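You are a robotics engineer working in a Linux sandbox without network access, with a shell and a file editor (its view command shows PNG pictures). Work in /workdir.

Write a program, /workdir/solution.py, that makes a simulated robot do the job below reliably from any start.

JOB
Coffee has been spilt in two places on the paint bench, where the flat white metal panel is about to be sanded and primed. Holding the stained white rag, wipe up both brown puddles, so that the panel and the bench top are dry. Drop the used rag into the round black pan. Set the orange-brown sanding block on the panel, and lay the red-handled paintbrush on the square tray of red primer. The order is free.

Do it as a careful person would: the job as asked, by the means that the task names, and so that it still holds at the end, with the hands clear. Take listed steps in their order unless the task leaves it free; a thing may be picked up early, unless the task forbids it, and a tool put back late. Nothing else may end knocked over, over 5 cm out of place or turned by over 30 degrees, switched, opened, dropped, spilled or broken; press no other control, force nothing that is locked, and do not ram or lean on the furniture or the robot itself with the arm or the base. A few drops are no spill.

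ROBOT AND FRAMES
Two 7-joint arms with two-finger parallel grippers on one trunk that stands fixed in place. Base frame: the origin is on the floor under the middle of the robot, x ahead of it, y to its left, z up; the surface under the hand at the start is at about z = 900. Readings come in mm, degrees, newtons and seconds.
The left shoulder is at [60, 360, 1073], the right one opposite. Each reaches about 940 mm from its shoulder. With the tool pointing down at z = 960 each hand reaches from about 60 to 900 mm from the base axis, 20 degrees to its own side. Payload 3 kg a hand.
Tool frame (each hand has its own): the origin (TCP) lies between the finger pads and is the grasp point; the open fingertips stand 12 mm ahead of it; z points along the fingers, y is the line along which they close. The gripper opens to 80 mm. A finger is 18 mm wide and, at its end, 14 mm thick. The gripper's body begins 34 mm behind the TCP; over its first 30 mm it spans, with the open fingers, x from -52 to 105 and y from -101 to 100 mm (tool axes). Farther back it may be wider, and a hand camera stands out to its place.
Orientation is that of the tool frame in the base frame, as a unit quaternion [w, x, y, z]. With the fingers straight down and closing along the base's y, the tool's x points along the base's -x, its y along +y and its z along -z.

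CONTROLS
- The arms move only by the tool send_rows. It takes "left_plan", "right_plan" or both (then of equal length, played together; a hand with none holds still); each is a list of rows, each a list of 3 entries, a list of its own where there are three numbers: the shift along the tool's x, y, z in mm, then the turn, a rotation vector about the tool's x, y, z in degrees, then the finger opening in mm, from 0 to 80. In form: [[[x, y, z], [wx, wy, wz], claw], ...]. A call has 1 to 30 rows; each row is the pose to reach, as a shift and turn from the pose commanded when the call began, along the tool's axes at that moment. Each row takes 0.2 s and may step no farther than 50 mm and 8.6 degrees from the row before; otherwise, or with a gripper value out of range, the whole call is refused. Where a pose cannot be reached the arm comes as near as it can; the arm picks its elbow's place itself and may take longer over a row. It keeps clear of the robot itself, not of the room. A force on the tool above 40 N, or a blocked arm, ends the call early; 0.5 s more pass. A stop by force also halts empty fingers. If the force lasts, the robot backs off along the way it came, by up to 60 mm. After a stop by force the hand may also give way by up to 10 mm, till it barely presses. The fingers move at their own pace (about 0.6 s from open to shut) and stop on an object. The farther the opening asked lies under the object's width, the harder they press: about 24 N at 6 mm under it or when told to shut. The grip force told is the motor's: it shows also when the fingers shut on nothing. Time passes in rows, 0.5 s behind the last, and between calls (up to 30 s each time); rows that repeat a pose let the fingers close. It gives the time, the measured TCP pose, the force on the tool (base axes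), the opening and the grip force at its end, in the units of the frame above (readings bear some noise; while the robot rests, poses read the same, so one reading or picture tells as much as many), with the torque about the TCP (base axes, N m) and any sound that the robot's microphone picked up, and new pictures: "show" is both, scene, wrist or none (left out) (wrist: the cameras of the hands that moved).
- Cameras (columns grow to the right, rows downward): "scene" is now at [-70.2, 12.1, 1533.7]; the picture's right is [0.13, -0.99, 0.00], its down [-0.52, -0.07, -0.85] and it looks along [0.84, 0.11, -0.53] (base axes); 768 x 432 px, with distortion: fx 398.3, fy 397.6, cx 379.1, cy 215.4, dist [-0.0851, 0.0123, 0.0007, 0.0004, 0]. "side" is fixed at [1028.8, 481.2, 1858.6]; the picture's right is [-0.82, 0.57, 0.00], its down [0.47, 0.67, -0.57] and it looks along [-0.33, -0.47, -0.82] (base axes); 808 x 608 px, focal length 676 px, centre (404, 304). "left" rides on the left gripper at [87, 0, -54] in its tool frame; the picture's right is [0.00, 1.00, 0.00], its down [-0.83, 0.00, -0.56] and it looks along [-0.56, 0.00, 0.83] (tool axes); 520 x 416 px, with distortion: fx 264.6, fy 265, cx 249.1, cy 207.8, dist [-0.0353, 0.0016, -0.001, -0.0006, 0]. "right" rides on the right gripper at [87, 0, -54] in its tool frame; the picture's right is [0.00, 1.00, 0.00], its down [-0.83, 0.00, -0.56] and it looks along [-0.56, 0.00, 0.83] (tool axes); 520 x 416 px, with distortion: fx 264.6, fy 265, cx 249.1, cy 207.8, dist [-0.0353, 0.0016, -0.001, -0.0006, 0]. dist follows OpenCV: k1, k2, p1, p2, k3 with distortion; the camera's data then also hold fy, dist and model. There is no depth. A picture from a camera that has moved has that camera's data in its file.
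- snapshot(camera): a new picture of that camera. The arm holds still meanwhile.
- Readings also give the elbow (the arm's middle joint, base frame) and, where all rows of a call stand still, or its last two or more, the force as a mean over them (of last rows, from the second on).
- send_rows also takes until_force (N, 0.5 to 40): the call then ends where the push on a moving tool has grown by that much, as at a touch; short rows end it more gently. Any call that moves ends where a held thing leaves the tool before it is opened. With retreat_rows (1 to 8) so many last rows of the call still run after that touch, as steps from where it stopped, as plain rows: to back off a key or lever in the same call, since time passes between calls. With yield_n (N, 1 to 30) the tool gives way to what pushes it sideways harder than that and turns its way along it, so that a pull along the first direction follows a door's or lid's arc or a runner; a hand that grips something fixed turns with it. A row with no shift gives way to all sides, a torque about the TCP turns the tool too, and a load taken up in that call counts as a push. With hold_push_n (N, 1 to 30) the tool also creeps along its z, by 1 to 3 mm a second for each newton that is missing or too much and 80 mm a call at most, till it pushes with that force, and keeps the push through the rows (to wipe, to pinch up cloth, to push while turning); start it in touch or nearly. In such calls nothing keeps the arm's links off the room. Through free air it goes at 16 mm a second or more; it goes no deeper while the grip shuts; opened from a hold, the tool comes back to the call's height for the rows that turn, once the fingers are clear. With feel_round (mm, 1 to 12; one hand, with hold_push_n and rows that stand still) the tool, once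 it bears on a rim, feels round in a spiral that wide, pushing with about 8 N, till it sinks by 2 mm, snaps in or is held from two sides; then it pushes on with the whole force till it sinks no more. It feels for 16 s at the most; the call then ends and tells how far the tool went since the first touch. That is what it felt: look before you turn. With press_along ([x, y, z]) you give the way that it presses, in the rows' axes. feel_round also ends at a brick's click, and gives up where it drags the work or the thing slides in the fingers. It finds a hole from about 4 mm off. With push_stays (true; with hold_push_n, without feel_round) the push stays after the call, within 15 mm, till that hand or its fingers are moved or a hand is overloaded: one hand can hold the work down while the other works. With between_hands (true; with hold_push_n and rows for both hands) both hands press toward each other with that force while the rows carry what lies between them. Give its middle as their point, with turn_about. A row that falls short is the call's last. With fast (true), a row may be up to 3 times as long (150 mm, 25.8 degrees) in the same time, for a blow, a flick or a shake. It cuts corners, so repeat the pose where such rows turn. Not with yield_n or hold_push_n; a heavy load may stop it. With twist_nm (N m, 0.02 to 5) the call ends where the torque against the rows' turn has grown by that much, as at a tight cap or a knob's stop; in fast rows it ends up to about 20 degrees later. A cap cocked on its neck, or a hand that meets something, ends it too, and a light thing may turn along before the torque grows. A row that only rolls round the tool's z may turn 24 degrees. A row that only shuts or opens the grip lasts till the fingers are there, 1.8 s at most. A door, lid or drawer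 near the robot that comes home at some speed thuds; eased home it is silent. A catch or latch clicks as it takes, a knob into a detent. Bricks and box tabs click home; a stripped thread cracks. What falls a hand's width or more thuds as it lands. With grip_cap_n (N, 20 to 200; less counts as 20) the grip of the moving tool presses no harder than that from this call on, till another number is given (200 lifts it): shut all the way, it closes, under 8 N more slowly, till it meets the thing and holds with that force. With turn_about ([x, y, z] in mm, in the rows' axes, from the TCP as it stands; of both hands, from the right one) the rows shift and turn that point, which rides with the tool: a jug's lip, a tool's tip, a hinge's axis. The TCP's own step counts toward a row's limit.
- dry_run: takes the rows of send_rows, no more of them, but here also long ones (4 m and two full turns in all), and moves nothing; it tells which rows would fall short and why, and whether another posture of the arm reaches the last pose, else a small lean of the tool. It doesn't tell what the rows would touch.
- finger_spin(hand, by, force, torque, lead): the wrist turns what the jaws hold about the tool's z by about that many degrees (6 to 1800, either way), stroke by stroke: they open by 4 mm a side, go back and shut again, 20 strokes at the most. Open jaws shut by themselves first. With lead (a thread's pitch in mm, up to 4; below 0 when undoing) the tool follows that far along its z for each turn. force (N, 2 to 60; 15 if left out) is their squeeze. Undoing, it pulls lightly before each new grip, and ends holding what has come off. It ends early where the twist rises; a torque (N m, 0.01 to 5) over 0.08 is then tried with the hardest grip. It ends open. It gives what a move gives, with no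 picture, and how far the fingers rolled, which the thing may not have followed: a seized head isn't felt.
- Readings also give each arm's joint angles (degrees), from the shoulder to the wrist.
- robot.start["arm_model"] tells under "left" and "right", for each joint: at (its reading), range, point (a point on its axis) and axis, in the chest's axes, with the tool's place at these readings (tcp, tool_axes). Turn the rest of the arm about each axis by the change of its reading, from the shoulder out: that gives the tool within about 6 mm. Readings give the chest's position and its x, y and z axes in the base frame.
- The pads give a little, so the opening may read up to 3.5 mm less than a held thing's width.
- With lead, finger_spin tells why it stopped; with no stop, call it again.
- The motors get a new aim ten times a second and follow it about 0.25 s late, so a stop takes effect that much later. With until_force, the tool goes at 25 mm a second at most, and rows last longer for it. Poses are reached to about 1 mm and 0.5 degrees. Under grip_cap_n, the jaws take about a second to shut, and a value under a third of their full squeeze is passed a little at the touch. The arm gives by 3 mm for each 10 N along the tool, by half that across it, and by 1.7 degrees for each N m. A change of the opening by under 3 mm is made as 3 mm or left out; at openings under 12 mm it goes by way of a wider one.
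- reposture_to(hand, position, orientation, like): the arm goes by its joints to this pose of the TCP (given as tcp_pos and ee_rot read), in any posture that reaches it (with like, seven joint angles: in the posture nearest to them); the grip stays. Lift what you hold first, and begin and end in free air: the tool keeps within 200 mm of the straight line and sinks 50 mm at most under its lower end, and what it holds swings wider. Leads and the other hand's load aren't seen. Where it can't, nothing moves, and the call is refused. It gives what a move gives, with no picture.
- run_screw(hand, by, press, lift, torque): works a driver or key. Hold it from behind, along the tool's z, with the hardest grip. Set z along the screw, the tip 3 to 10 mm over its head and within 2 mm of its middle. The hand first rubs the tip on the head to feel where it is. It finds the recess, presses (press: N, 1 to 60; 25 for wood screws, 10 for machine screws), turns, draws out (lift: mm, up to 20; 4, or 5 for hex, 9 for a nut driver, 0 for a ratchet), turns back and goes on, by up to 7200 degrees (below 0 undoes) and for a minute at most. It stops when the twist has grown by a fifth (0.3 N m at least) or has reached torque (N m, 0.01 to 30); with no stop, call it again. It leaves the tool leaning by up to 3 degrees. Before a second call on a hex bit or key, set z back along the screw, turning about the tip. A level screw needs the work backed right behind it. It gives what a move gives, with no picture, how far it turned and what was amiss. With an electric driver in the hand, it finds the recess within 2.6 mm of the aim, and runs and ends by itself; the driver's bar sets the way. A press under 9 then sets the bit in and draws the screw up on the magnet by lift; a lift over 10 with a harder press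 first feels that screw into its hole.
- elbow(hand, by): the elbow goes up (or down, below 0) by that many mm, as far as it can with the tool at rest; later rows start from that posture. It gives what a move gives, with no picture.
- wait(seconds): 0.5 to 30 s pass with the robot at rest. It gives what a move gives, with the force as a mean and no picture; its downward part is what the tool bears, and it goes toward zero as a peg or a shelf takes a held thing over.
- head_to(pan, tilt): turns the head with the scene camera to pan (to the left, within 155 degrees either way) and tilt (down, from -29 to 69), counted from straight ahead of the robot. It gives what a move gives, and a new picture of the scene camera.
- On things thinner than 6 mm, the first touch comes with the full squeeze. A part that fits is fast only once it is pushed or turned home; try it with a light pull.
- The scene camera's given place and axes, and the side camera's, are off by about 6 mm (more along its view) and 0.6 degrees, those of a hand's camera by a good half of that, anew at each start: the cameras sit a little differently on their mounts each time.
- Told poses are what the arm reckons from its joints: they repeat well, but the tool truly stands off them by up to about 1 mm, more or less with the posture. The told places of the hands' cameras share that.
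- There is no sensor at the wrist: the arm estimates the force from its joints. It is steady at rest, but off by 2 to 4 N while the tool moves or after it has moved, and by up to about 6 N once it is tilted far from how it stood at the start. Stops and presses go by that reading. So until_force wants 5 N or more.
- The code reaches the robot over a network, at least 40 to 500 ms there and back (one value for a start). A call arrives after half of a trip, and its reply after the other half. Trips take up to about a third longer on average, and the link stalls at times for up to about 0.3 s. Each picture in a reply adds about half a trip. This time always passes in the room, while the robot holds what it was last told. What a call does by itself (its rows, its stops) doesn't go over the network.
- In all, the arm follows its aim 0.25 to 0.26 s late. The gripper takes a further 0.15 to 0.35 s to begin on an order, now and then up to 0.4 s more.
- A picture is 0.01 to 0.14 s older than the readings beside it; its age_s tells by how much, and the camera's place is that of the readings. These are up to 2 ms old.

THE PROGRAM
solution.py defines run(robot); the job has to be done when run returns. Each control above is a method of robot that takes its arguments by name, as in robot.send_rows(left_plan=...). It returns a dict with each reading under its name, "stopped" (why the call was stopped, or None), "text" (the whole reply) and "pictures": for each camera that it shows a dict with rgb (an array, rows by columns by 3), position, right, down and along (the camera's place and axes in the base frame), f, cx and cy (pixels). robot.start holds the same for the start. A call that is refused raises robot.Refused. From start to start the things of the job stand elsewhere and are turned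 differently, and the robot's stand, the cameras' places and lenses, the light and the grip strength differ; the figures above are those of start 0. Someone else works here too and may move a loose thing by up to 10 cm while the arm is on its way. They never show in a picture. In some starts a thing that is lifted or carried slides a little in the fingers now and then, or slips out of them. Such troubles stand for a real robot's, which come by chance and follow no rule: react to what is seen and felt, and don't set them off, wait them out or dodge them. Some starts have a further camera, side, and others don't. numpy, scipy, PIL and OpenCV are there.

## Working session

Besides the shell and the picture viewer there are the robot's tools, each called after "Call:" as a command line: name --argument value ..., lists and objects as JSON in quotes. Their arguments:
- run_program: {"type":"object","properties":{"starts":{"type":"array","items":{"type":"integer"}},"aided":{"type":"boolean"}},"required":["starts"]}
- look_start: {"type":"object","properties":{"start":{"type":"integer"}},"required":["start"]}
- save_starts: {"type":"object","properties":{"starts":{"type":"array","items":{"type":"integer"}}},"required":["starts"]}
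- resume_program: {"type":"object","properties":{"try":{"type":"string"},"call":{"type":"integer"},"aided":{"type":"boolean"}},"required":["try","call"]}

Start 0 reads:
clock: 0.0
left_tcp_pos: [639.4, 213.0, 1251.7]
left_ee_rot: [0.0, -0.001, 1.0, 0.0]
left_ft_force: [0.0, 0.0, 0.0]
left_wrist_torque: [0.0, 0.0, 0.0]
left_gripper_width: 79.9
left_finger_force: 0.0
left_joint angles: [10.7, 8.1, 3.9, 81.6, -0.5, 90.3, 14.6]
left_elbow: [183.1, 330.8, 1373.9]
right_tcp_pos: [595.1, -284.3, 1207.4]
right_ee_rot: [0.0, 0.0, 1.0, 0.0]
right_ft_force: [0.0, 0.0, 0.0]
right_wrist_torque: [0.0, 0.0, 0.0]
right_gripper_width: 79.9
right_finger_force: 0.0
right_joint angles: [5.2, -4.0, 2.8, 103.2, 0.2, 80.9, 7.9]
right_elbow: [120.1, -351.1, 1394.0]
chest position: [0.0, 0.1, 1073.0]
chest axes: [[1.0, 0.0004, 0.0], [-0.0004, 1.0, 0.0], [0.0, 0.0, 1.0]]
head pan, tilt: [7.4, 31.8]
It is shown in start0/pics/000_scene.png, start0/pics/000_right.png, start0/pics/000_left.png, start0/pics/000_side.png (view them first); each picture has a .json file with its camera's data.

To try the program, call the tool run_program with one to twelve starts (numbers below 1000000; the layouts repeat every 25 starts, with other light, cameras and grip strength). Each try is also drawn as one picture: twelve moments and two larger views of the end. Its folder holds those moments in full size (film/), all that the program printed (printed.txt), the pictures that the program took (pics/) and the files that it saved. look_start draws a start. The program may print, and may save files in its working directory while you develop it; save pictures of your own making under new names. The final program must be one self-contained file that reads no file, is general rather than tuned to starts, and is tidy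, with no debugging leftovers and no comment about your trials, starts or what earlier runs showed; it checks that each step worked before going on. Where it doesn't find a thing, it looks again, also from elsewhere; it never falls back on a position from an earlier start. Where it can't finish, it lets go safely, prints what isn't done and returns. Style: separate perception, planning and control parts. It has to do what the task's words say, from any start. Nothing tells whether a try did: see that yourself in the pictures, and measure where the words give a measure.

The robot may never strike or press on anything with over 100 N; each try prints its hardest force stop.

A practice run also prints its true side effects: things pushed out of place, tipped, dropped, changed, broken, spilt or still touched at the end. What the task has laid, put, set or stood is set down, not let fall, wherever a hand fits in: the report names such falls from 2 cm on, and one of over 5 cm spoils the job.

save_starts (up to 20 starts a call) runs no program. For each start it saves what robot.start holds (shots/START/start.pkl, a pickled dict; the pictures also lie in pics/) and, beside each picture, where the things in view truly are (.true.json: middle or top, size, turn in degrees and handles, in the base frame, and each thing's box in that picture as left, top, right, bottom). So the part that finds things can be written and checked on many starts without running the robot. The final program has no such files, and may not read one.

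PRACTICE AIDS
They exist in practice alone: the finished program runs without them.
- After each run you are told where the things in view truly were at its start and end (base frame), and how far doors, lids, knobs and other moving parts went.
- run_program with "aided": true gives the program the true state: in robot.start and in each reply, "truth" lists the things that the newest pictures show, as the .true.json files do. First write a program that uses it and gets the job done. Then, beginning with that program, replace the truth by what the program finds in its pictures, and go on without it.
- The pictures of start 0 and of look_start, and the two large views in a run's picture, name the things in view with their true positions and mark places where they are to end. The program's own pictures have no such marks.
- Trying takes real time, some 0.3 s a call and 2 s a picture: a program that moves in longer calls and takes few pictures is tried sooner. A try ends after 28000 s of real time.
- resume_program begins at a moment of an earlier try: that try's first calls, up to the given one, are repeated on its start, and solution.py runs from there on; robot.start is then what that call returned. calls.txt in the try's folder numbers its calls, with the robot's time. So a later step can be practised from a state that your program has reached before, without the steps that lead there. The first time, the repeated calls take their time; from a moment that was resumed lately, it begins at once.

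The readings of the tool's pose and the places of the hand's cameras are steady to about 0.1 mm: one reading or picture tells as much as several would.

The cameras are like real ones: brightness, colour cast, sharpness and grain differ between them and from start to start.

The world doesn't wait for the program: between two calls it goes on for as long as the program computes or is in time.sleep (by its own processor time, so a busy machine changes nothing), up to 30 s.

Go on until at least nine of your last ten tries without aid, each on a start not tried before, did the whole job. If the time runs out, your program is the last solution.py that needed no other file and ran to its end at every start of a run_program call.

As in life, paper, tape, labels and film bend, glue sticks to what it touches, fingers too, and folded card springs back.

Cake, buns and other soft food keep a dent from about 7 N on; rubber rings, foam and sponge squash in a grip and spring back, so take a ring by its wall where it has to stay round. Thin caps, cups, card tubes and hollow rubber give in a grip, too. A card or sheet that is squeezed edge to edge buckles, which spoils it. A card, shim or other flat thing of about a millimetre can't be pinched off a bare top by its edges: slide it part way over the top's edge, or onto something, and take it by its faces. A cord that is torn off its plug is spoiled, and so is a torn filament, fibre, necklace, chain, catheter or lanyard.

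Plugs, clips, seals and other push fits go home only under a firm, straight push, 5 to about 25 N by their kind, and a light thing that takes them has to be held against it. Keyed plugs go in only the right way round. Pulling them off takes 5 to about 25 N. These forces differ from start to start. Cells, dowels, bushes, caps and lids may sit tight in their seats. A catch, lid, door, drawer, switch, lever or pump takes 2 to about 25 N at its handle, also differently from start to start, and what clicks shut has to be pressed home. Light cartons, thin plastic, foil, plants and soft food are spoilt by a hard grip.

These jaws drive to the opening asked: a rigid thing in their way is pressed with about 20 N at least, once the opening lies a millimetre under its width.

```bash
cd /workdir; ls -laR . | head -60; cat start0/pics/*.json; nproc; free -g; python3 -c "import sys, cv2, numpy, scipy; print(sys.version, cv2.__version__, numpy.__version__, scipy.__version__)"
```

```text
.:
total 16
drwxr-xr-x  4 agent agent 4096 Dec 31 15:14 .
drwxr-xr-x 22 root  root  4096 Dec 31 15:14 ..
drwxr-xr-x  2 agent agent 4096 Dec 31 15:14 pics
drwxr-xr-x  3 agent agent 4096 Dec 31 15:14 start0

./pics:
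total 8
drwxr-xr-x 2 agent agent 4096 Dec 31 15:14 .
drwxr-xr-x 4 agent agent 4096 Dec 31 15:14 ..

./start0:
total 12
drwxr-xr-x 3 agent agent 4096 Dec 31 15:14 .
drwxr-xr-x 4 agent agent 4096 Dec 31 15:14 ..
drwxr-xr-x 2 agent agent 4096 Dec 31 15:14 pics

./start0/pics:
total 1640
drwxr-xr-x 2 agent agent   4096 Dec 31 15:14 .
drwxr-xr-x 3 agent agent   4096 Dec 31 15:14 ..
-rw-r--r-- 1 agent agent    271 Jan  1  1970 000_left.json
-rw-r--r-- 1 agent agent 276578 Jan  1  1970 000_left.png
-rw-r--r-- 1 agent agent    273 Jan  1  1970 000_right.json
-rw-r--r-- 1 agent agent 247022 Jan  1  1970 000_right.png
-rw-r--r-- 1 agent agent    272 Jan  1  1970 000_scene.json
-rw-r--r-- 1 agent agent 432716 Jan  1  1970 000_scene.png
-rw-r--r-- 1 agent agent    195 Jan  1  1970 000_side.json
-rw-r--r-- 1 agent agent 691451 Jan  1  1970 000_side.png
{"position": [553.1, 213.4, 1306.1], "right": [-0.0017, 1.0, -0.0007], "down": [0.826, 0.0017, 0.5637], "along": [0.5637, 0.0005, -0.826], "f": 264.6, "cx": 249.1, "cy": 207.8, "fy": 265.0, "dist": [-0.0353, 0.0016, -0.001, -0.0006, 0], "model": "radial", "age_s": 0.032}{"position": [508.9, -284.3, 1261.9], "right": [-0.0013, 1.0, -0.0007], "down": [0.8263, 0.0015, 0.5633], "along": [0.5633, 0.0002, -0.8263], "f": 264.6, "cx": 249.1, "cy": 207.8, "fy": 265.0, "dist": [-0.0353, 0.0016, -0.001, -0.0006, 0], "model": "radial", "age_s": 0.03}{"position": [-70.2, 12.1, 1533.7], "right": [0.1286, -0.9917, 0.0], "down": [-0.523, -0.0678, -0.8496], "along": [0.8426, 0.1093, -0.5274], "f": 398.3, "cx": 379.1, "cy": 215.4, "fy": 397.6, "dist": [-0.0851, 0.0123, 0.0007, 0.0004, 0], "model": "radial", "age_s": 0.027}{"position": [1028.8, 481.2, 1858.6], "right": [-0.82, 0.5723, 0.0], "down": [0.4707, 0.6744, -0.5689], "along": [-0.3256, -0.4665, -0.8224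], "f": 676.3, "cx": 404.0, "cy": 304.0, "age_s": 0.087}2
               total        used        free      shared  buff/cache   available
Mem:               3           0           3           0           0           3
Swap:              0           0           0
3.13.15 (main, Aug  5 2026, 12:25:43) [GCC 15.3.0] 4.12.0 2.3.5 1.16.1
```

View /workdir/start0/pics/000_scene.png

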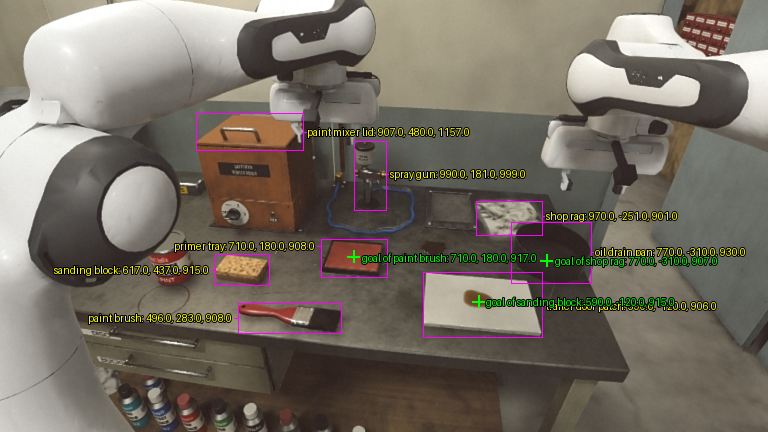

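View /workdir/start0/pics/000_side.png

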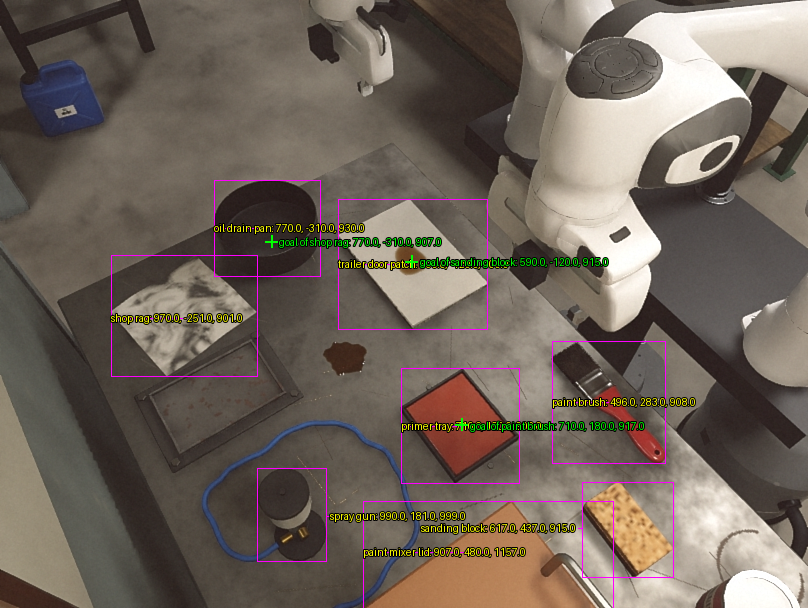

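View /workdir/start0/pics/000_left.png

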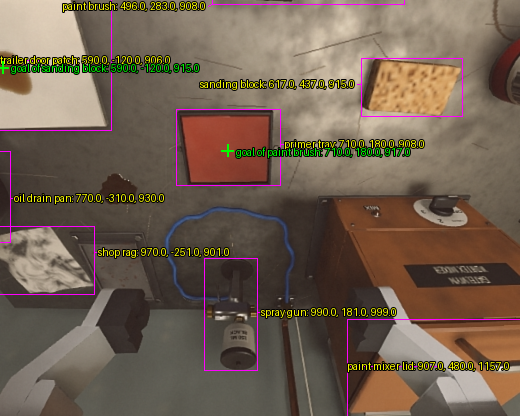

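View /workdir/start0/pics/000_right.png

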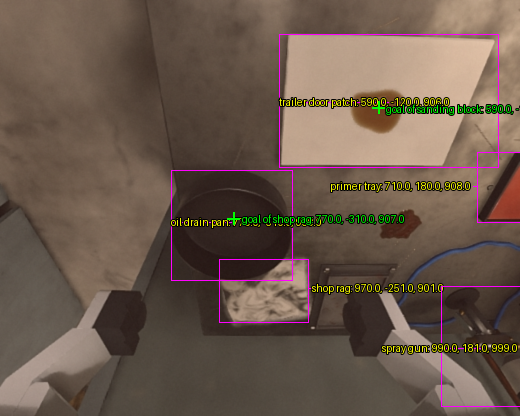

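Call:
save_starts --starts '[0,1,2,3,4,5,6,7,8,9,10,11,12]'

```text
shots/0: start.pkl, pics/000_scene.true.json, pics/000_right.true.json, pics/000_left.true.json, pics/000_side.true.json
shots/1: start.pkl, pics/000_scene.true.json, pics/000_right.true.json, pics/000_left.true.json, pics/000_side.true.json
shots/2: start.pkl, pics/000_scene.true.json, pics/000_right.true.json, pics/000_left.true.json, pics/000_side.true.json
shots/3: start.pkl, pics/000_scene.true.json, pics/000_right.true.json, pics/000_left.true.json, pics/000_side.true.json
shots/4: start.pkl, pics/000_scene.true.json, pics/000_right.true.json, pics/000_left.true.json, pics/000_side.true.json
shots/5: start.pkl, pics/000_scene.true.json, pics/000_right.true.json, pics/000_left.true.json, pics/000_side.true.json
shots/6: start.pkl, pics/000_scene.true.json, pics/000_right.true.json, pics/000_left.true.json, pics/000_side.true.json
shots/7: start.pkl, pics/000_scene.true.json, pics/000_right.true.json, pics/000_left.true.json, pics/000_side.true.json
shots/8: start.pkl, pics/000_scene.true.json, pics/000_right.true.json, pics/000_left.true.json, pics/000_side.true.json
shots/9: start.pkl, pics/000_scene.true.json, pics/000_right.true.json, pics/000_left.true.json, pics/000_side.true.json
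shots/10: start.pkl, pics/000_scene.true.json, pics/000_right.true.json, pics/000_left.true.json, pics/000_side.true.json
shots/11: start.pkl, pics/000_scene.true.json, pics/000_right.true.json, pics/000_left.true.json, pics/000_side.true.json
shots/12: start.pkl, pics/000_scene.true.json, pics/000_right.true.json, pics/000_left.true.json, pics/000_side.true.json
```

```bash
cd /workdir; ls -R shots/0 shots/1; cat shots/0/pics/000_scene.true.json; echo; cat shots/0/pics/000_side.true.json; python3 -c "
import pickle
s=pickle.load(open('shots/0/start.pkl','rb'))
for k,v in s.items():
    if k=='pictures':
        for c,p in v.items(): print(c,{a:(b if a!='rgb' else b.shape) for a,b in p.items()})
    else: print(k,repr(v))
"
```

```text
shots/0:
pics
start.pkl

shots/0/pics:
000_left.json
000_left.png
000_left.true.json
000_right.json
000_right.png
000_right.true.json
000_scene.json
000_scene.png
000_scene.true.json
000_side.json
000_side.png
000_side.true.json

shots/1:
pics
start.pkl

shots/1/pics:
000_left.json
000_left.png
000_left.true.json
000_right.json
000_right.png
000_right.true.json
000_scene.json
000_scene.png
000_scene.true.json
000_side.json
000_side.png
000_side.true.json
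{"time_s": 0.0, "things": [{"name": "shop rag", "centre": [970.0, -251.0, 901.0], "corners": [[867.0, -179.0, 901.0], [900.0, -353.0, 901.0], [1070.0, -318.0, 903.0], [1042.0, -150.0, 901.0]], "top_z": 909.0, "own_corners": [[867.0, -179.0, 901.0], [900.0, -353.0, 901.0], [1070.0, -318.0, 903.0], [1042.0, -150.0, 901.0]], "lies_open": 1.0, "box": [476, 201, 542, 235]}, {"name": "oil drain pan", "centre": [770.0, -310.0, 930.0], "size": [180.0, 178.0, 60.0], "yaw": 90.0, "tilt": 0, "foot_top_z": [900.0, 960.0], "box": [511, 222, 591, 283]}, {"name": "sanding block", "centre": [617.0, 437.0, 915.0], "size": [110.0, 62.0, 30.0], "yaw": -93.0, "tilt": 0, "foot_top_z": [900.0, 930.0], "box": [215, 254, 269, 285]}, {"name": "trailer door patch", "centre": [590.0, -120.0, 906.0], "size": [240.0, 160.0, 12.0], "yaw": -90.0, "tilt": 0, "foot_top_z": [900.0, 912.0], "box": [423, 272, 542, 337]}, {"name": "paint brush", "centre": [496.0, 283.0, 908.0], "size": [220.0, 51.0, 17.0], "yaw": -92.0, "tilt": 0, "foot_top_z": [900.0, 917.0], "handles": [[498.0, 348.0, 908.0]], "box": [238, 303, 341, 333]}, {"name": "primer tray", "centre": [710.0, 180.0, 908.0], "size": [140.0, 120.0, 16.0], "yaw": 90.0, "tilt": 0, "foot_top_z": [900.0, 916.0], "box": [321, 239, 387, 277]}, {"name": "paint mixer lid", "centre": [907.0, 480.0, 1157.0], "handles": [[805.0, 480.0, 1197.0]], "moves": "turns", "axis": [0.0, 1.0, 0.0], "pivot": [1020.0, 480.0, 1162.0], "now": -0.0, "shut_open": [0.0, 100.0], "box": [196, 113, 303, 150]}, {"name": "spray gun", "centre": [990.0, 181.0, 999.0], "size": [93.0, 72.0, 198.0], "yaw": -90.0, "tilt": 0, "foot_top_z": [900.0, 1098.0], "box": [354, 141, 386, 210]}]}
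{"time_s": 0.0, "things": [{"name": "shop rag", "centre": [970.0, -251.0, 901.0], "corners": [[867.0, -179.0, 901.0], [900.0, -353.0, 901.0], [1070.0, -318.0, 903.0], [1042.0, -150.0, 901.0]], "top_z": 909.0, "own_corners": [[867.0, -179.0, 901.0], [900.0, -353.0, 901.0], [1070.0, -318.0, 903.0], [1042.0, -150.0, 901.0]], "lies_open": 1.0, "box": [111, 255, 257, 376]}, {"name": "oil drain pan", "centre": [770.0, -310.0, 930.0], "size": [180.0, 178.0, 60.0], "yaw": 90.0, "tilt": 0, "foot_top_z": [900.0, 960.0], "box": [214, 180, 320, 276]}, {"name": "sanding block", "centre": [617.0, 437.0, 915.0], "size": [110.0, 62.0, 30.0], "yaw": -93.0, "tilt": 0, "foot_top_z": [900.0, 930.0], "box": [582, 482, 673, 577]}, {"name": "trailer door patch", "centre": [590.0, -120.0, 906.0], "size": [240.0, 160.0, 12.0], "yaw": -90.0, "tilt": 0, "foot_top_z": [900.0, 912.0], "box": [338, 199, 487, 329]}, {"name": "paint brush", "centre": [496.0, 283.0, 908.0], "size": [220.0, 51.0, 17.0], "yaw": -92.0, "tilt": 0, "foot_top_z": [900.0, 917.0], "handles": [[498.0, 348.0, 908.0]], "box": [552, 341, 665, 463]}, {"name": "primer tray", "centre": [710.0, 180.0, 908.0], "size": [140.0, 120.0, 16.0], "yaw": 90.0, "tilt": 0, "foot_top_z": [900.0, 916.0], "box": [401, 368, 519, 483]}, {"name": "paint mixer lid", "centre": [907.0, 480.0, 1157.0], "handles": [[805.0, 480.0, 1197.0]], "moves": "turns", "axis": [0.0, 1.0, 0.0], "pivot": [1020.0, 480.0, 1162.0], "now": -0.0, "shut_open": [0.0, 100.0], "box": [363, 501, 613, 608]}, {"name": "spray gun", "centre": [990.0, 181.0, 999.0], "size": [93.0, 72.0, 198.0], "yaw": -90.0, "tilt": 0, "foot_top_z": [900.0, 1098.0], "box": [257, 468, 326, 561]}]}stopped None
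text 'clock: 0.0\nleft_tcp_pos: [639.4, 213.0, 1251.7]\nleft_ee_rot: [0.0, -0.001, 1.0, 0.0]\nleft_ft_force: [0.0, 0.0, 0.0]\nleft_wrist_torque: [0.0, 0.0, 0.0]\nleft_gripper_width: 79.9\nleft_finger_force: 0.0\nleft_joint angles: [10.7, 8.1, 3.9, 81.6, -0.5, 90.3, 14.6]\nleft_elbow: [183.1, 330.8, 1373.9]\nright_tcp_pos: [595.1, -284.3, 1207.4]\nright_ee_rot: [0.0, 0.0, 1.0, 0.0]\nright_ft_force: [0.0, 0.0, 0.0]\nright_wrist_torque: [0.0, 0.0, 0.0]\nright_gripper_width: 79.9\nright_finger_force: 0.0\nright_joint angles: [5.2, -4.0, 2.8, 103.2, 0.2, 80.9, 7.9]\nright_elbow: [120.1, -351.1, 1394.0]\nchest position: [0.0, 0.1, 1073.0]\nchest axes: [[1.0, 0.0004, 0.0], [-0.0004, 1.0, 0.0], [0.0, 0.0, 1.0]]\nhead pan, tilt: [7.4, 31.8]'
clock 0.0
left_tcp_pos [639.4, 213.0, 1251.7]
left_ee_rot [0.0, -0.001, 1.0, 0.0]
left_ft_force [0.0, 0.0, 0.0]
left_wrist_torque [0.0, 0.0, 0.0]
left_gripper_width 79.9
left_finger_force 0.0
left_joint angles [10.7, 8.1, 3.9, 81.6, -0.5, 90.3, 14.6]
left_elbow [183.1, 330.8, 1373.9]
right_tcp_pos [595.1, -284.3, 1207.4]
right_ee_rot [0.0, 0.0, 1.0, 0.0]
right_ft_force [0.0, 0.0, 0.0]
right_wrist_torque [0.0, 0.0, 0.0]
right_gripper_width 79.9
right_finger_force 0.0
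right_joint angles [5.2, -4.0, 2.8, 103.2, 0.2, 80.9, 7.9]
right_elbow [120.1, -351.1, 1394.0]
chest position [0.0, 0.1, 1073.0]
chest axes [[1.0, 0.0004, 0.0], [-0.0004, 1.0, 0.0], [0.0, 0.0, 1.0]]
head pan, tilt [7.4, 31.8]
scene {'position': array([ -70.2,   12.1, 1533.7]), 'right': array([ 0.1286, -0.9917,  0.    ]), 'down': array([-0.523 , -0.0678, -0.8496]), 'along': array([ 0.8426,  0.1093, -0.5274]), 'f': 398.3, 'cx': 379.1, 'cy': 215.4, 'fy': 397.6, 'dist': array([-0.0851,  0.0123,  0.0007,  0.0004,  0.    ]), 'model': 'radial', 'age_s': 0.027, 'rgb': (432, 768, 3)}
right {'position': array([ 508.9, -284.3, 1261.9]), 'right': array([-1.3e-03,  1.0e+00, -7.0e-04]), 'down': array([0.8263, 0.0015, 0.5633]), 'along': array([ 5.633e-01,  2.000e-04, -8.263e-01]), 'f': 264.6, 'cx': 249.1, 'cy': 207.8, 'fy': 265.0, 'dist': array([-0.0353,  0.0016, -0.001 , -0.0006,  0.    ]), 'model': 'radial', 'age_s': 0.03, 'rgb': (416, 520, 3)}
left {'position': array([ 553.1,  213.4, 1306.1]), 'right': array([-1.7e-03,  1.0e+00, -7.0e-04]), 'down': array([0.826 , 0.0017, 0.5637]), 'along': array([ 5.637e-01,  5.000e-04, -8.260e-01]), 'f': 264.6, 'cx': 249.1, 'cy': 207.8, 'fy': 265.0, 'dist': array([-0.0353,  0.0016, -0.001 , -0.0006,  0.    ]), 'model': 'radial', 'age_s': 0.032, 'rgb': (416, 520, 3)}
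side {'position': array([1028.8,  481.2, 1858.6]), 'right': array([-0.82  ,  0.5723,  0.    ]), 'down': array([ 0.4707,  0.6744, -0.5689]), 'along': array([-0.3256, -0.4665, -0.8224]), 'f': 676.3, 'cx': 404.0, 'cy': 304.0, 'age_s': 0.087, 'rgb': (608, 808, 3)}
arm_model {'left': {'at': [10.72, 8.11, 3.92, 81.62, -0.54, 90.28, 14.64], 'range': [[-164.0, 164.0], [-99.0, 99.0], [-164.0, 164.0], [6.0, 174.0], [-164.0, 164.0], [-33.0, 179.0], [-209.0, 119.0]], 'point': [[60.0, 360.0, 0.0], [60.0, 360.0, 0.0], [103.8, 351.7, 312.8], [182.8, 331.0, 301.2], [554.2, 235.1, 385.7], [554.2, 235.1, 385.7], [639.4, 212.9, 278.7]], 'axis': [[0.0, 0.0, -1.0], [0.1861, 0.9825, 0.0], [-0.1386, 0.0262, -0.99], [0.2521, 0.9677, -0.0096], [-0.9677, 0.2521, -0.0052], [0.2521, 0.9677, -0.0002], [-0.0002, 0.0003, 1.0]], 'slides': [False, False, False, False, False, False, False], 'tcp': [639.4, 212.9, 178.7], 'tool_axes': [[-1.0, -0.0007, -0.0002], [-0.0007, 1.0, -0.0003], [0.0002, -0.0003, -1.0]]}, 'right': {'at': [5.17, -4.02, 2.75, 103.15, 0.2, 80.86, 7.86], 'range': [[-164.0, 164.0], [-99.0, 99.0], [-164.0, 164.0], [6.0, 174.0], [-164.0, 164.0], [-33.0, 179.0], [-209.0, 119.0]], 'point': [[60.0, -360.0, 0.0], [60.0, -360.0, 0.0], [38.0, -362.0, 315.2], [119.5, -350.6, 321.0], [508.0, -296.6, 341.4], [508.0, -296.6, 341.4], [595.1, -284.5, 234.4]], 'axis': [[0.0, 0.0, 1.0], [-0.09, 0.9959, 0.0], [-0.0698, -0.0063, 0.9975], [-0.1376, 0.9905, -0.0034], [0.978, 0.1354, -0.1589], [-0.1371, 0.9906, 0.0001], [-0.0001, 0.0001, -1.0]], 'slides': [False, False, False, False, False, False, False], 'tcp': [595.1, -284.5, 134.4], 'tool_axes': [[-1.0, -0.0003, 0.0001], [-0.0003, 1.0, 0.0001], [-0.0001, 0.0001, -1.0]]}}
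```

```bash
cd /workdir; mkdir -p tools scratch; cat > tools/mont.py <<'E'
import sys, cv2, numpy as np
def mont(files,out,cols=2,scale=1.0):
    ims=[cv2.imread(f) for f in files]
    ims=[i for i in ims if i is not None]
    if scale!=1: ims=[cv2.resize(i,None,fx=scale,fy=scale,interpolation=cv2.INTER_AREA if scale<1 else cv2.INTER_CUBIC) for i in ims]
    h=max(i.shape[0] for i in ims); w=max(i.shape[1] for i in ims)
    rows=(len(ims)+cols-1)//cols
    M=np.zeros((rows*h,cols*w,3),np.uint8)
    for k,i in enumerate(ims):
        r,c=divmod(k,cols); M[r*h:r*h+i.shape[0],c*w:c*w+i.shape[1]]=i
    cv2.imwrite(out,M)
if __name__=='__main__':
    mont(sys.argv[4:],sys.argv[1],int(sys.argv[2]),float(sys.argv[3]))
E
python3 tools/mont.py scratch/m1.png 2 1 shots/{1,2,3,4,5,6}/pics/000_scene.png; python3 tools/mont.py scratch/m2.png 2 1 shots/{7,8,9,10,11,12}/pics/000_scene.png
python3 - <<'E'
import json,glob,pickle
for s in range(13):
    d={}
    for f in glob.glob(f'/workdir/shots/{s}/pics/*.true.json'):
        for t in json.load(open(f))['things']: d[t['name']]=t
    st=pickle.load(open(f'/workdir/shots/{s}/start.pkl','rb'))
    print('==',s,list(st['pictures']),st['left_tcp_pos'],st['right_tcp_pos'],st['head pan, tilt'],st['chest position'])
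    for n,t in sorted(d.items()):
        print('   ',n,t['centre'],t.get('size'),t.get('yaw'),t.get('foot_top_z'),t.get('corners',''),t.get('top_z',''))
E
```

```text
== 0 ['scene', 'right', 'left', 'side'] [639.4, 213.0, 1251.7] [595.1, -284.3, 1207.4] [7.4, 31.8] [0.0, 0.1, 1073.0]
    oil drain pan [770.0, -310.0, 930.0] [180.0, 178.0, 60.0] 90.0 [900.0, 960.0]  
    paint brush [496.0, 283.0, 908.0] [220.0, 51.0, 17.0] -92.0 [900.0, 917.0]  
    paint mixer lid [907.0, 480.0, 1157.0] None None None  
    primer tray [710.0, 180.0, 908.0] [140.0, 120.0, 16.0] 90.0 [900.0, 916.0]  
    sanding block [617.0, 437.0, 915.0] [110.0, 62.0, 30.0] -93.0 [900.0, 930.0]  
    shop rag [970.0, -251.0, 901.0] None None None [[867.0, -179.0, 901.0], [900.0, -353.0, 901.0], [1070.0, -318.0, 903.0], [1042.0, -150.0, 901.0]] 909.0
    spray gun [990.0, 181.0, 999.0] [93.0, 72.0, 198.0] -90.0 [900.0, 1098.0]  
    trailer door patch [590.0, -120.0, 906.0] [240.0, 160.0, 12.0] -90.0 [900.0, 912.0]  
== 1 ['scene', 'right', 'left', 'side'] [486.9, 264.7, 1236.7] [539.6, -222.0, 1253.5] [6.9, 45.4] [0.1, 0.0, 1073.0]
    oil drain pan [770.0, -310.0, 930.0] [180.0, 178.0, 60.0] 90.0 [900.0, 960.0]  
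    paint brush [487.0, 281.0, 908.0] [220.0, 51.0, 17.0] 83.0 [900.0, 917.0]  
    primer tray [710.0, 180.0, 908.0] [140.0, 120.0, 16.0] 90.0 [900.0, 916.0]  
    sanding block [648.0, 377.0, 915.0] [110.0, 62.0, 30.0] 42.0 [900.0, 930.0]  
    shop rag [970.0, -251.0, 901.0] None None None [[867.0, -180.0, 901.0], [900.0, -353.0, 901.0], [1070.0, -319.0, 903.0], [1042.0, -151.0, 901.0]] 909.0
    trailer door patch [590.0, -120.0, 906.0] [240.0, 160.0, 12.0] -90.0 [900.0, 912.0]  
== 2 ['scene', 'right', 'left', 'side'] [586.7, 301.7, 1193.6] [531.5, -283.1, 1194.8] [-15.5, 50.6] [0.0, 0.0, 1073.1]
    oil drain pan [537.0, -269.0, 930.0] [180.0, 178.0, 60.0] 45.0 [900.0, 960.0]  
    paint brush [713.0, 187.0, 908.0] [220.0, 51.0, 17.0] 39.0 [900.0, 917.0]  
    primer tray [841.0, 120.0, 908.0] [140.0, 120.0, 16.0] 45.0 [900.0, 916.0]  
    sanding block [952.0, 426.0, 915.0] [110.0, 62.0, 30.0] -83.0 [900.0, 930.0]  
    shop rag [721.0, -369.0, 901.0] None None None [[698.0, -245.0, 901.0], [599.0, -391.0, 901.0], [743.0, -487.0, 903.0], [843.0, -349.0, 901.0]] 909.0
    trailer door patch [544.0, -7.0, 906.0] [240.0, 160.0, 12.0] -135.0 [900.0, 912.0]  
== 3 ['scene', 'right', 'left', 'side'] [623.1, 217.6, 1239.3] [531.9, -200.4, 1221.6] [-8.7, 52.2] [-0.1, -0.2, 1073.2]
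    oil drain pan [537.0, -269.0, 930.0] [180.0, 178.0, 60.0] 45.0 [900.0, 960.0]  
    paint brush [675.0, 249.0, 908.0] [220.0, 51.0, 17.0] -161.0 [900.0, 917.0]  
    primer tray [841.0, 120.0, 908.0] [140.0, 120.0, 16.0] 45.0 [900.0, 916.0]  
    sanding block [961.0, 425.0, 915.0] [110.0, 62.0, 30.0] -49.0 [900.0, 930.0]  
    shop rag [721.0, -369.0, 901.0] None None None [[698.0, -246.0, 901.0], [599.0, -391.0, 901.0], [743.0, -487.0, 903.0], [843.0, -349.0, 901.0]] 909.0
    trailer door patch [544.0, -7.0, 906.0] [240.0, 160.0, 12.0] -135.0 [900.0, 912.0]  
== 4 ['scene', 'right', 'left', 'side'] [563.3, 285.3, 1243.7] [671.6, -154.5, 1172.0] [-7.8, 39.1] [0.1, -0.1, 1073.0]
    oil drain pan [502.0, -233.0, 930.0] [180.0, 178.0, 60.0] 45.0 [900.0, 960.0]  
    paint brush [710.0, 341.0, 908.0] [220.0, 51.0, 17.0] -118.0 [900.0, 917.0]  
    primer tray [806.0, 156.0, 908.0] [140.0, 120.0, 16.0] 45.0 [900.0, 916.0]  
    sanding block [886.0, 460.0, 915.0] [110.0, 62.0, 30.0] -2.0 [900.0, 930.0]  
    shop rag [685.0, -333.0, 901.0] None None None [[663.0, -210.0, 901.0], [563.0, -356.0, 901.0], [708.0, -452.0, 903.0], [807.0, -313.0, 901.0]] 909.0
    spray gun [1004.0, -42.0, 999.0] [93.0, 72.0, 198.0] -135.0 [900.0, 1098.0]  
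    spray gun hose [972.0, -27.0, 906.0] None None None [[974.0, 120.0, 904.0], [838.0, -29.0, 904.0], [985.0, -186.0, 904.0], [1153.0, -21.0, 920.0]] 920.0
    spray gun trigger [984.0, -63.0, 964.0] None None None  
    trailer door patch [509.0, 28.0, 906.0] [240.0, 160.0, 12.0] -135.0 [900.0, 912.0]  
== 5 ['scene', 'right', 'left', 'side'] [492.5, 236.9, 1259.5] [568.7, -147.2, 1267.4] [3.7, 42.9] [-0.2, 0.1, 1073.1]
    oil drain pan [573.0, -163.0, 930.0] [180.0, 178.0, 60.0] 45.0 [900.0, 960.0]  
    paint brush [716.0, 397.0, 908.0] [220.0, 51.0, 17.0] -143.0 [900.0, 917.0]  
    primer tray [877.0, 226.0, 908.0] [140.0, 120.0, 16.0] 45.0 [900.0, 916.0]  
    sanding block [895.0, 375.0, 915.0] [110.0, 62.0, 30.0] -116.0 [900.0, 930.0]  
    shop rag [756.0, -263.0, 901.0] None None None [[734.0, -139.0, 901.0], [634.0, -285.0, 901.0], [779.0, -381.0, 903.0], [878.0, -243.0, 901.0]] 909.0
    trailer door patch [580.0, 99.0, 906.0] [240.0, 160.0, 12.0] -135.0 [900.0, 912.0]  
== 6 ['scene', 'right', 'left', 'side'] [502.5, 271.5, 1187.4] [559.5, -142.1, 1232.4] [5.4, 35.3] [-0.0, 0.0, 1072.9]
    oil drain pan [537.0, -198.0, 930.0] [180.0, 178.0, 60.0] 45.0 [900.0, 960.0]  
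    paint brush [769.0, 407.0, 908.0] [220.0, 51.0, 17.0] -139.0 [900.0, 917.0]  
    primer tray [841.0, 191.0, 908.0] [140.0, 120.0, 16.0] 45.0 [900.0, 916.0]  
    sanding block [945.0, 386.0, 915.0] [110.0, 62.0, 30.0] 115.0 [900.0, 930.0]  
    shop rag [721.0, -298.0, 901.0] None None None [[698.0, -175.0, 901.0], [599.0, -320.0, 901.0], [743.0, -417.0, 903.0], [843.0, -278.0, 901.0]] 909.0
    trailer door patch [544.0, 64.0, 906.0] [240.0, 160.0, 12.0] -135.0 [900.0, 912.0]  
== 7 ['scene', 'right', 'left', 'side'] [370.4, 548.2, 1188.8] [484.3, 31.2, 1225.5] [21.6, 39.9] [0.0, 0.0, 1073.0]
    oil drain pan [570.0, 190.0, 930.0] [180.0, 178.0, 60.0] 90.0 [900.0, 960.0]  
    paint brush [339.0, 579.0, 908.0] [220.0, 51.0, 17.0] -173.0 [900.0, 917.0]  
    primer tray [510.0, 680.0, 908.0] [140.0, 120.0, 16.0] 90.0 [900.0, 916.0]  
    sanding block [511.0, 898.0, 915.0] [110.0, 62.0, 30.0] 95.0 [900.0, 930.0]  
    shop rag [770.0, 249.0, 901.0] None None None [[667.0, 321.0, 901.0], [700.0, 147.0, 901.0], [870.0, 182.0, 903.0], [842.0, 349.0, 901.0]] 909.0
    trailer door patch [390.0, 380.0, 906.0] [240.0, 160.0, 12.0] -90.0 [900.0, 912.0]  
== 8 ['scene', 'right', 'left', 'side'] [567.0, 280.4, 1254.9] [476.8, -89.0, 1246.6] [-6.9, 48.6] [-0.0, -0.1, 1072.9]
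    oil drain pan [537.0, -198.0, 930.0] [180.0, 178.0, 60.0] 45.0 [900.0, 960.0]  
    paint brush [829.0, 464.0, 908.0] [220.0, 51.0, 17.0] -137.0 [900.0, 917.0]  
    primer tray [841.0, 191.0, 908.0] [140.0, 120.0, 16.0] 45.0 [900.0, 916.0]  
    sanding block [914.0, 396.0, 915.0] [110.0, 62.0, 30.0] 73.0 [900.0, 930.0]  
    shop rag [721.0, -298.0, 901.0] None None None [[698.0, -175.0, 901.0], [599.0, -320.0, 901.0], [743.0, -416.0, 903.0], [843.0, -278.0, 901.0]] 909.0
    trailer door patch [544.0, 64.0, 906.0] [240.0, 160.0, 12.0] -135.0 [900.0, 912.0]  
== 9 ['scene', 'right', 'left', 'side'] [504.9, 247.7, 1233.8] [632.7, -224.3, 1246.1] [12.7, 45.7] [-0.0, 0.0, 1073.0]
    oil drain pan [537.0, -198.0, 930.0] [180.0, 178.0, 60.0] 45.0 [900.0, 960.0]  
    paint brush [689.0, 295.0, 908.0] [220.0, 51.0, 17.0] -67.0 [900.0, 917.0]  
    primer tray [841.0, 191.0, 908.0] [140.0, 120.0, 16.0] 45.0 [900.0, 916.0]  
    sanding block [926.0, 493.0, 915.0] [110.0, 62.0, 30.0] 28.0 [900.0, 930.0]  
    shop rag [721.0, -298.0, 901.0] None None None [[698.0, -175.0, 901.0], [599.0, -320.0, 901.0], [743.0, -417.0, 903.0], [843.0, -278.0, 901.0]] 909.0
    trailer door patch [544.0, 64.0, 906.0] [240.0, 160.0, 12.0] -135.0 [900.0, 912.0]  
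== 10 ['scene', 'right', 'left', 'side'] [457.8, 161.0, 1263.0] [636.6, -177.8, 1218.5] [-2.0, 32.2] [0.0, -0.0, 1073.0]
    oil drain pan [770.0, -310.0, 930.0] [180.0, 178.0, 60.0] 90.0 [900.0, 960.0]  
    paint brush [539.0, 391.0, 908.0] [220.0, 51.0, 17.0] -58.0 [900.0, 917.0]  
    primer tray [710.0, 180.0, 908.0] [140.0, 120.0, 16.0] 90.0 [900.0, 916.0]  
    sanding block [733.0, 458.0, 915.0] [110.0, 62.0, 30.0] 146.0 [900.0, 930.0]  
    shop rag [970.0, -251.0, 901.0] None None None [[867.0, -179.0, 901.0], [900.0, -353.0, 901.0], [1070.0, -318.0, 903.0], [1042.0, -150.0, 901.0]] 909.0
    trailer door patch [590.0, -120.0, 906.0] [240.0, 160.0, 12.0] -90.0 [900.0, 912.0]  
== 11 ['scene', 'right', 'left', 'side'] [583.1, 306.9, 1255.1] [492.2, -179.4, 1280.7] [11.3, 43.3] [0.1, 0.1, 1073.0]
    oil drain pan [573.0, -233.0, 930.0] [180.0, 178.0, 60.0] 45.0 [900.0, 960.0]  
    paint brush [716.0, 271.0, 908.0] [220.0, 51.0, 17.0] 18.0 [900.0, 917.0]  
    primer tray [877.0, 156.0, 908.0] [140.0, 120.0, 16.0] 45.0 [900.0, 916.0]  
    sanding block [945.0, 501.0, 915.0] [110.0, 62.0, 30.0] 49.0 [900.0, 930.0]  
    shop rag [756.0, -333.0, 901.0] None None None [[734.0, -210.0, 901.0], [634.0, -356.0, 901.0], [779.0, -452.0, 903.0], [878.0, -313.0, 901.0]] 909.0
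    trailer door patch [580.0, 28.0, 906.0] [240.0, 160.0, 12.0] -135.0 [900.0, 912.0]  
== 12 ['scene', 'right', 'left', 'side'] [591.3, 297.1, 1267.1] [611.6, -263.2, 1276.3] [2.9, 47.8] [-0.1, 0.1, 1072.9]
    oil drain pan [573.0, -233.0, 930.0] [180.0, 178.0, 60.0] 45.0 [900.0, 960.0]  
    paint brush [721.0, 237.0, 908.0] [220.0, 51.0, 17.0] -89.0 [900.0, 917.0]  
    primer tray [877.0, 155.0, 908.0] [140.0, 120.0, 16.0] 45.0 [900.0, 916.0]  
    sanding block [904.0, 485.0, 915.0] [110.0, 62.0, 30.0] 94.0 [900.0, 930.0]  
    shop rag [756.0, -333.0, 901.0] None None None [[734.0, -210.0, 901.0], [634.0, -356.0, 901.0], [779.0, -452.0, 903.0], [878.0, -314.0, 901.0]] 909.0
    trailer door patch [580.0, 28.0, 906.0] [240.0, 160.0, 12.0] -135.0 [900.0, 912.0]  
```

View /workdir/scratch/m1.png

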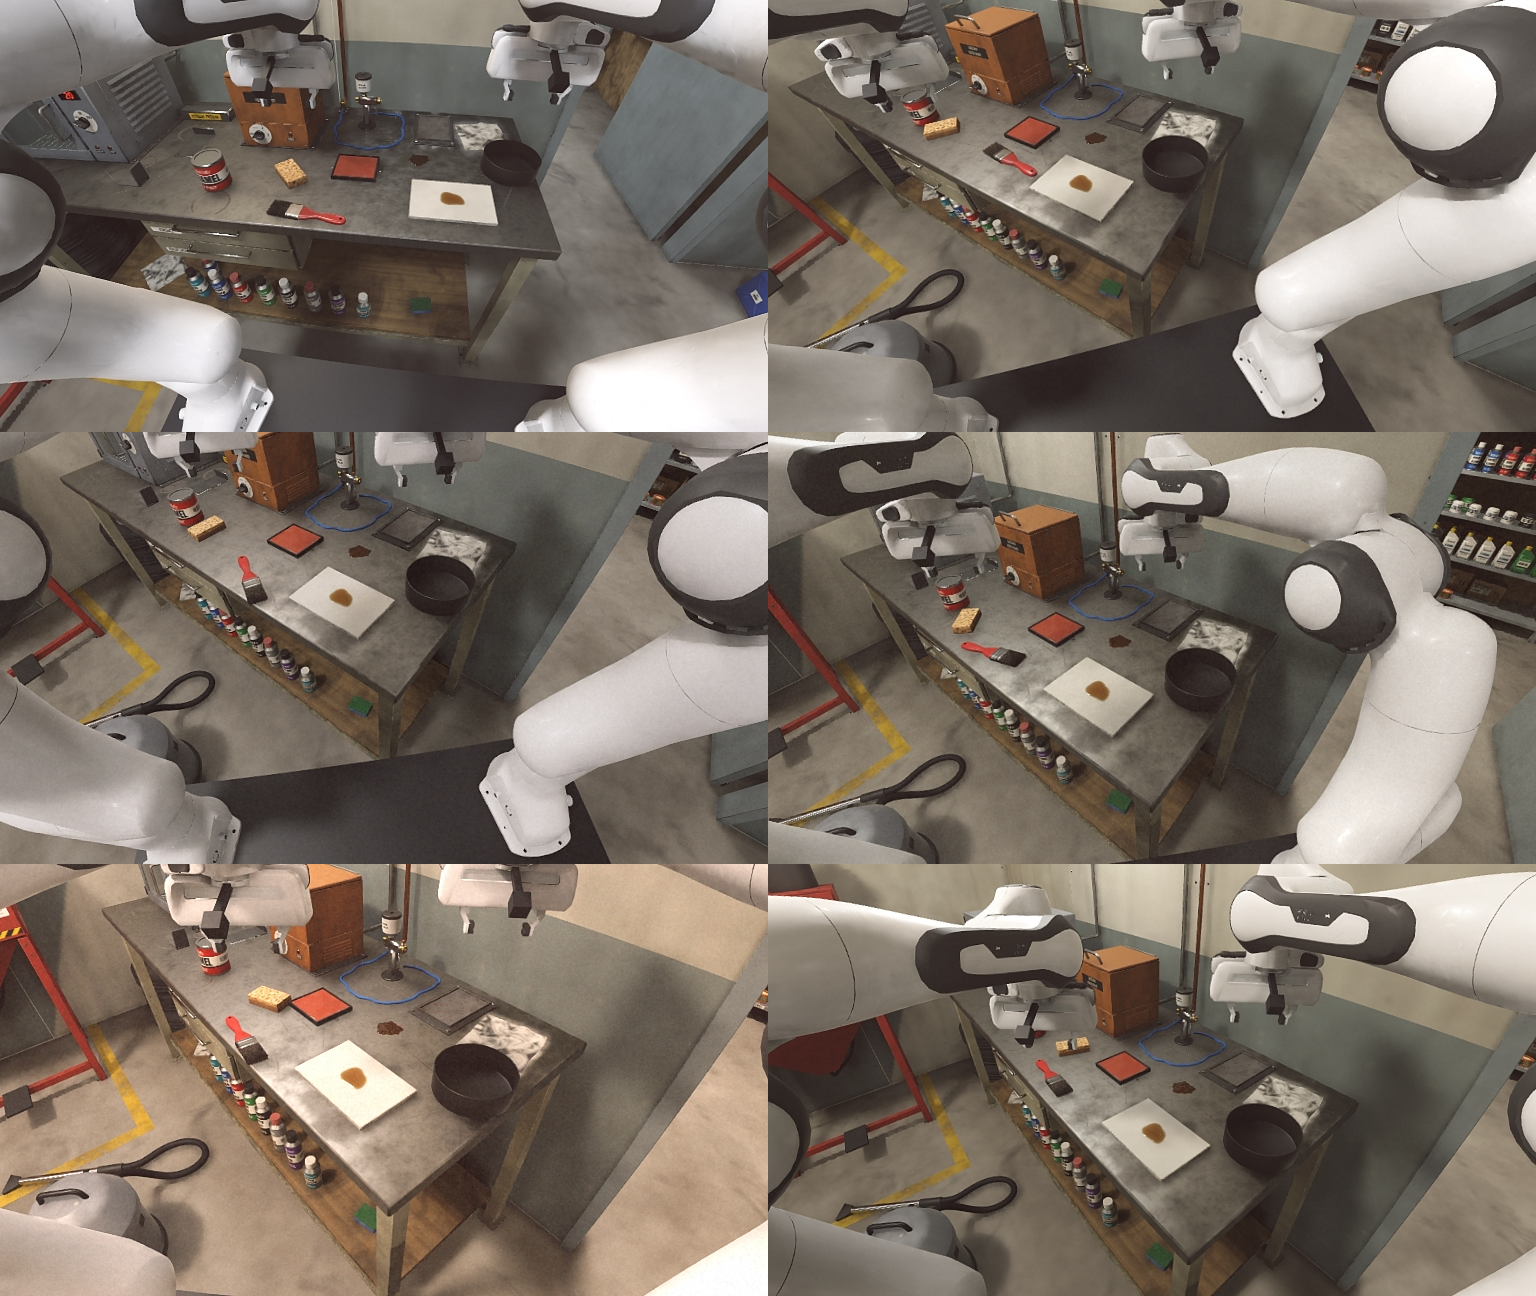

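View /workdir/scratch/m2.png

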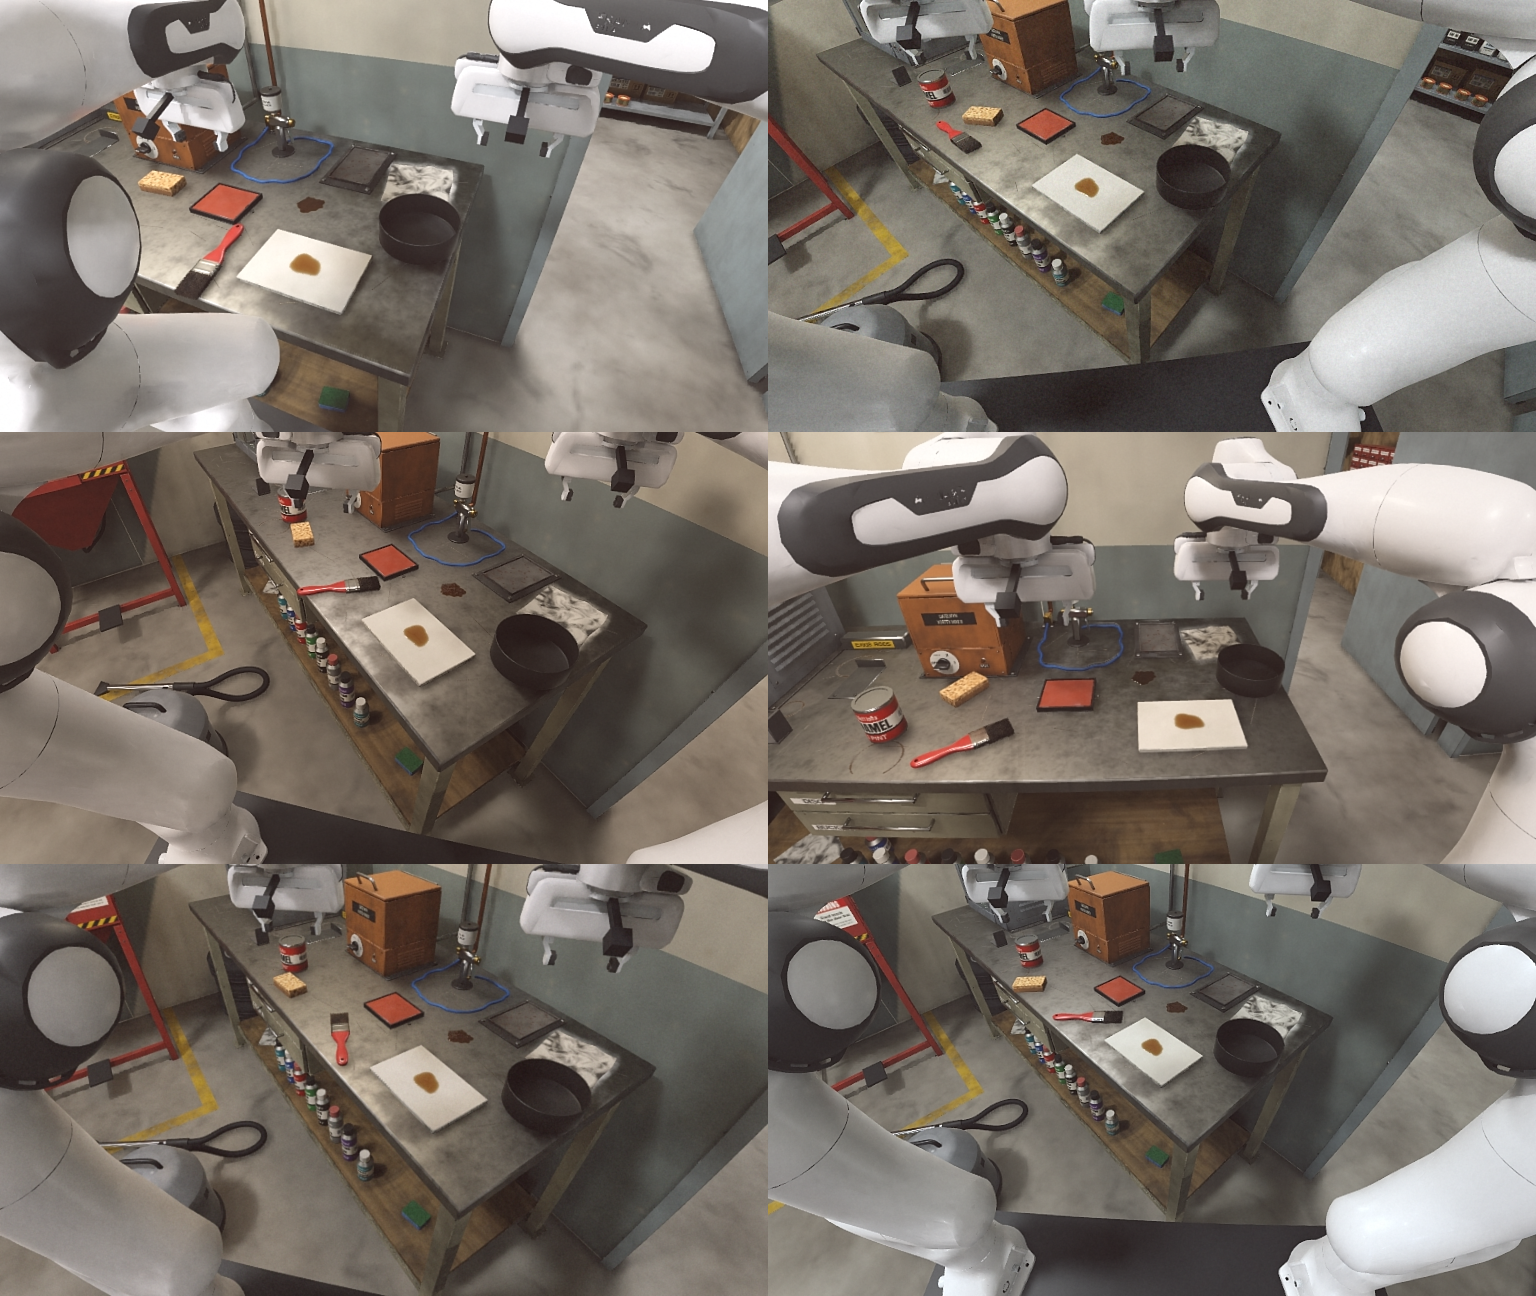

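Call:
save_starts --starts '[13,14,15,16,17,18,19,20,21,22,23,24]'

```text
shots/13: start.pkl, pics/000_scene.true.json, pics/000_right.true.json, pics/000_left.true.json, pics/000_side.true.json
shots/14: start.pkl, pics/000_scene.true.json, pics/000_right.true.json, pics/000_left.true.json, pics/000_side.true.json
shots/15: start.pkl, pics/000_scene.true.json, pics/000_right.true.json, pics/000_left.true.json, pics/000_side.true.json
shots/16: start.pkl, pics/000_scene.true.json, pics/000_right.true.json, pics/000_left.true.json, pics/000_side.true.json
shots/17: start.pkl, pics/000_scene.true.json, pics/000_right.true.json, pics/000_left.true.json, pics/000_side.true.json
shots/18: start.pkl, pics/000_scene.true.json, pics/000_right.true.json, pics/000_left.true.json, pics/000_side.true.json
shots/19: start.pkl, pics/000_scene.true.json, pics/000_right.true.json, pics/000_left.true.json, pics/000_side.true.json
shots/20: start.pkl, pics/000_scene.true.json, pics/000_right.true.json, pics/000_left.true.json, pics/000_side.true.json
shots/21: start.pkl, pics/000_scene.true.json, pics/000_right.true.json, pics/000_left.true.json, pics/000_side.true.json
shots/22: start.pkl, pics/000_scene.true.json, pics/000_right.true.json, pics/000_left.true.json, pics/000_side.true.json
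shots/23: start.pkl, pics/000_scene.true.json, pics/000_right.true.json, pics/000_left.true.json, pics/000_side.true.json
shots/24: start.pkl, pics/000_scene.true.json, pics/000_right.true.json, pics/000_left.true.json, pics/000_side.true.json
```

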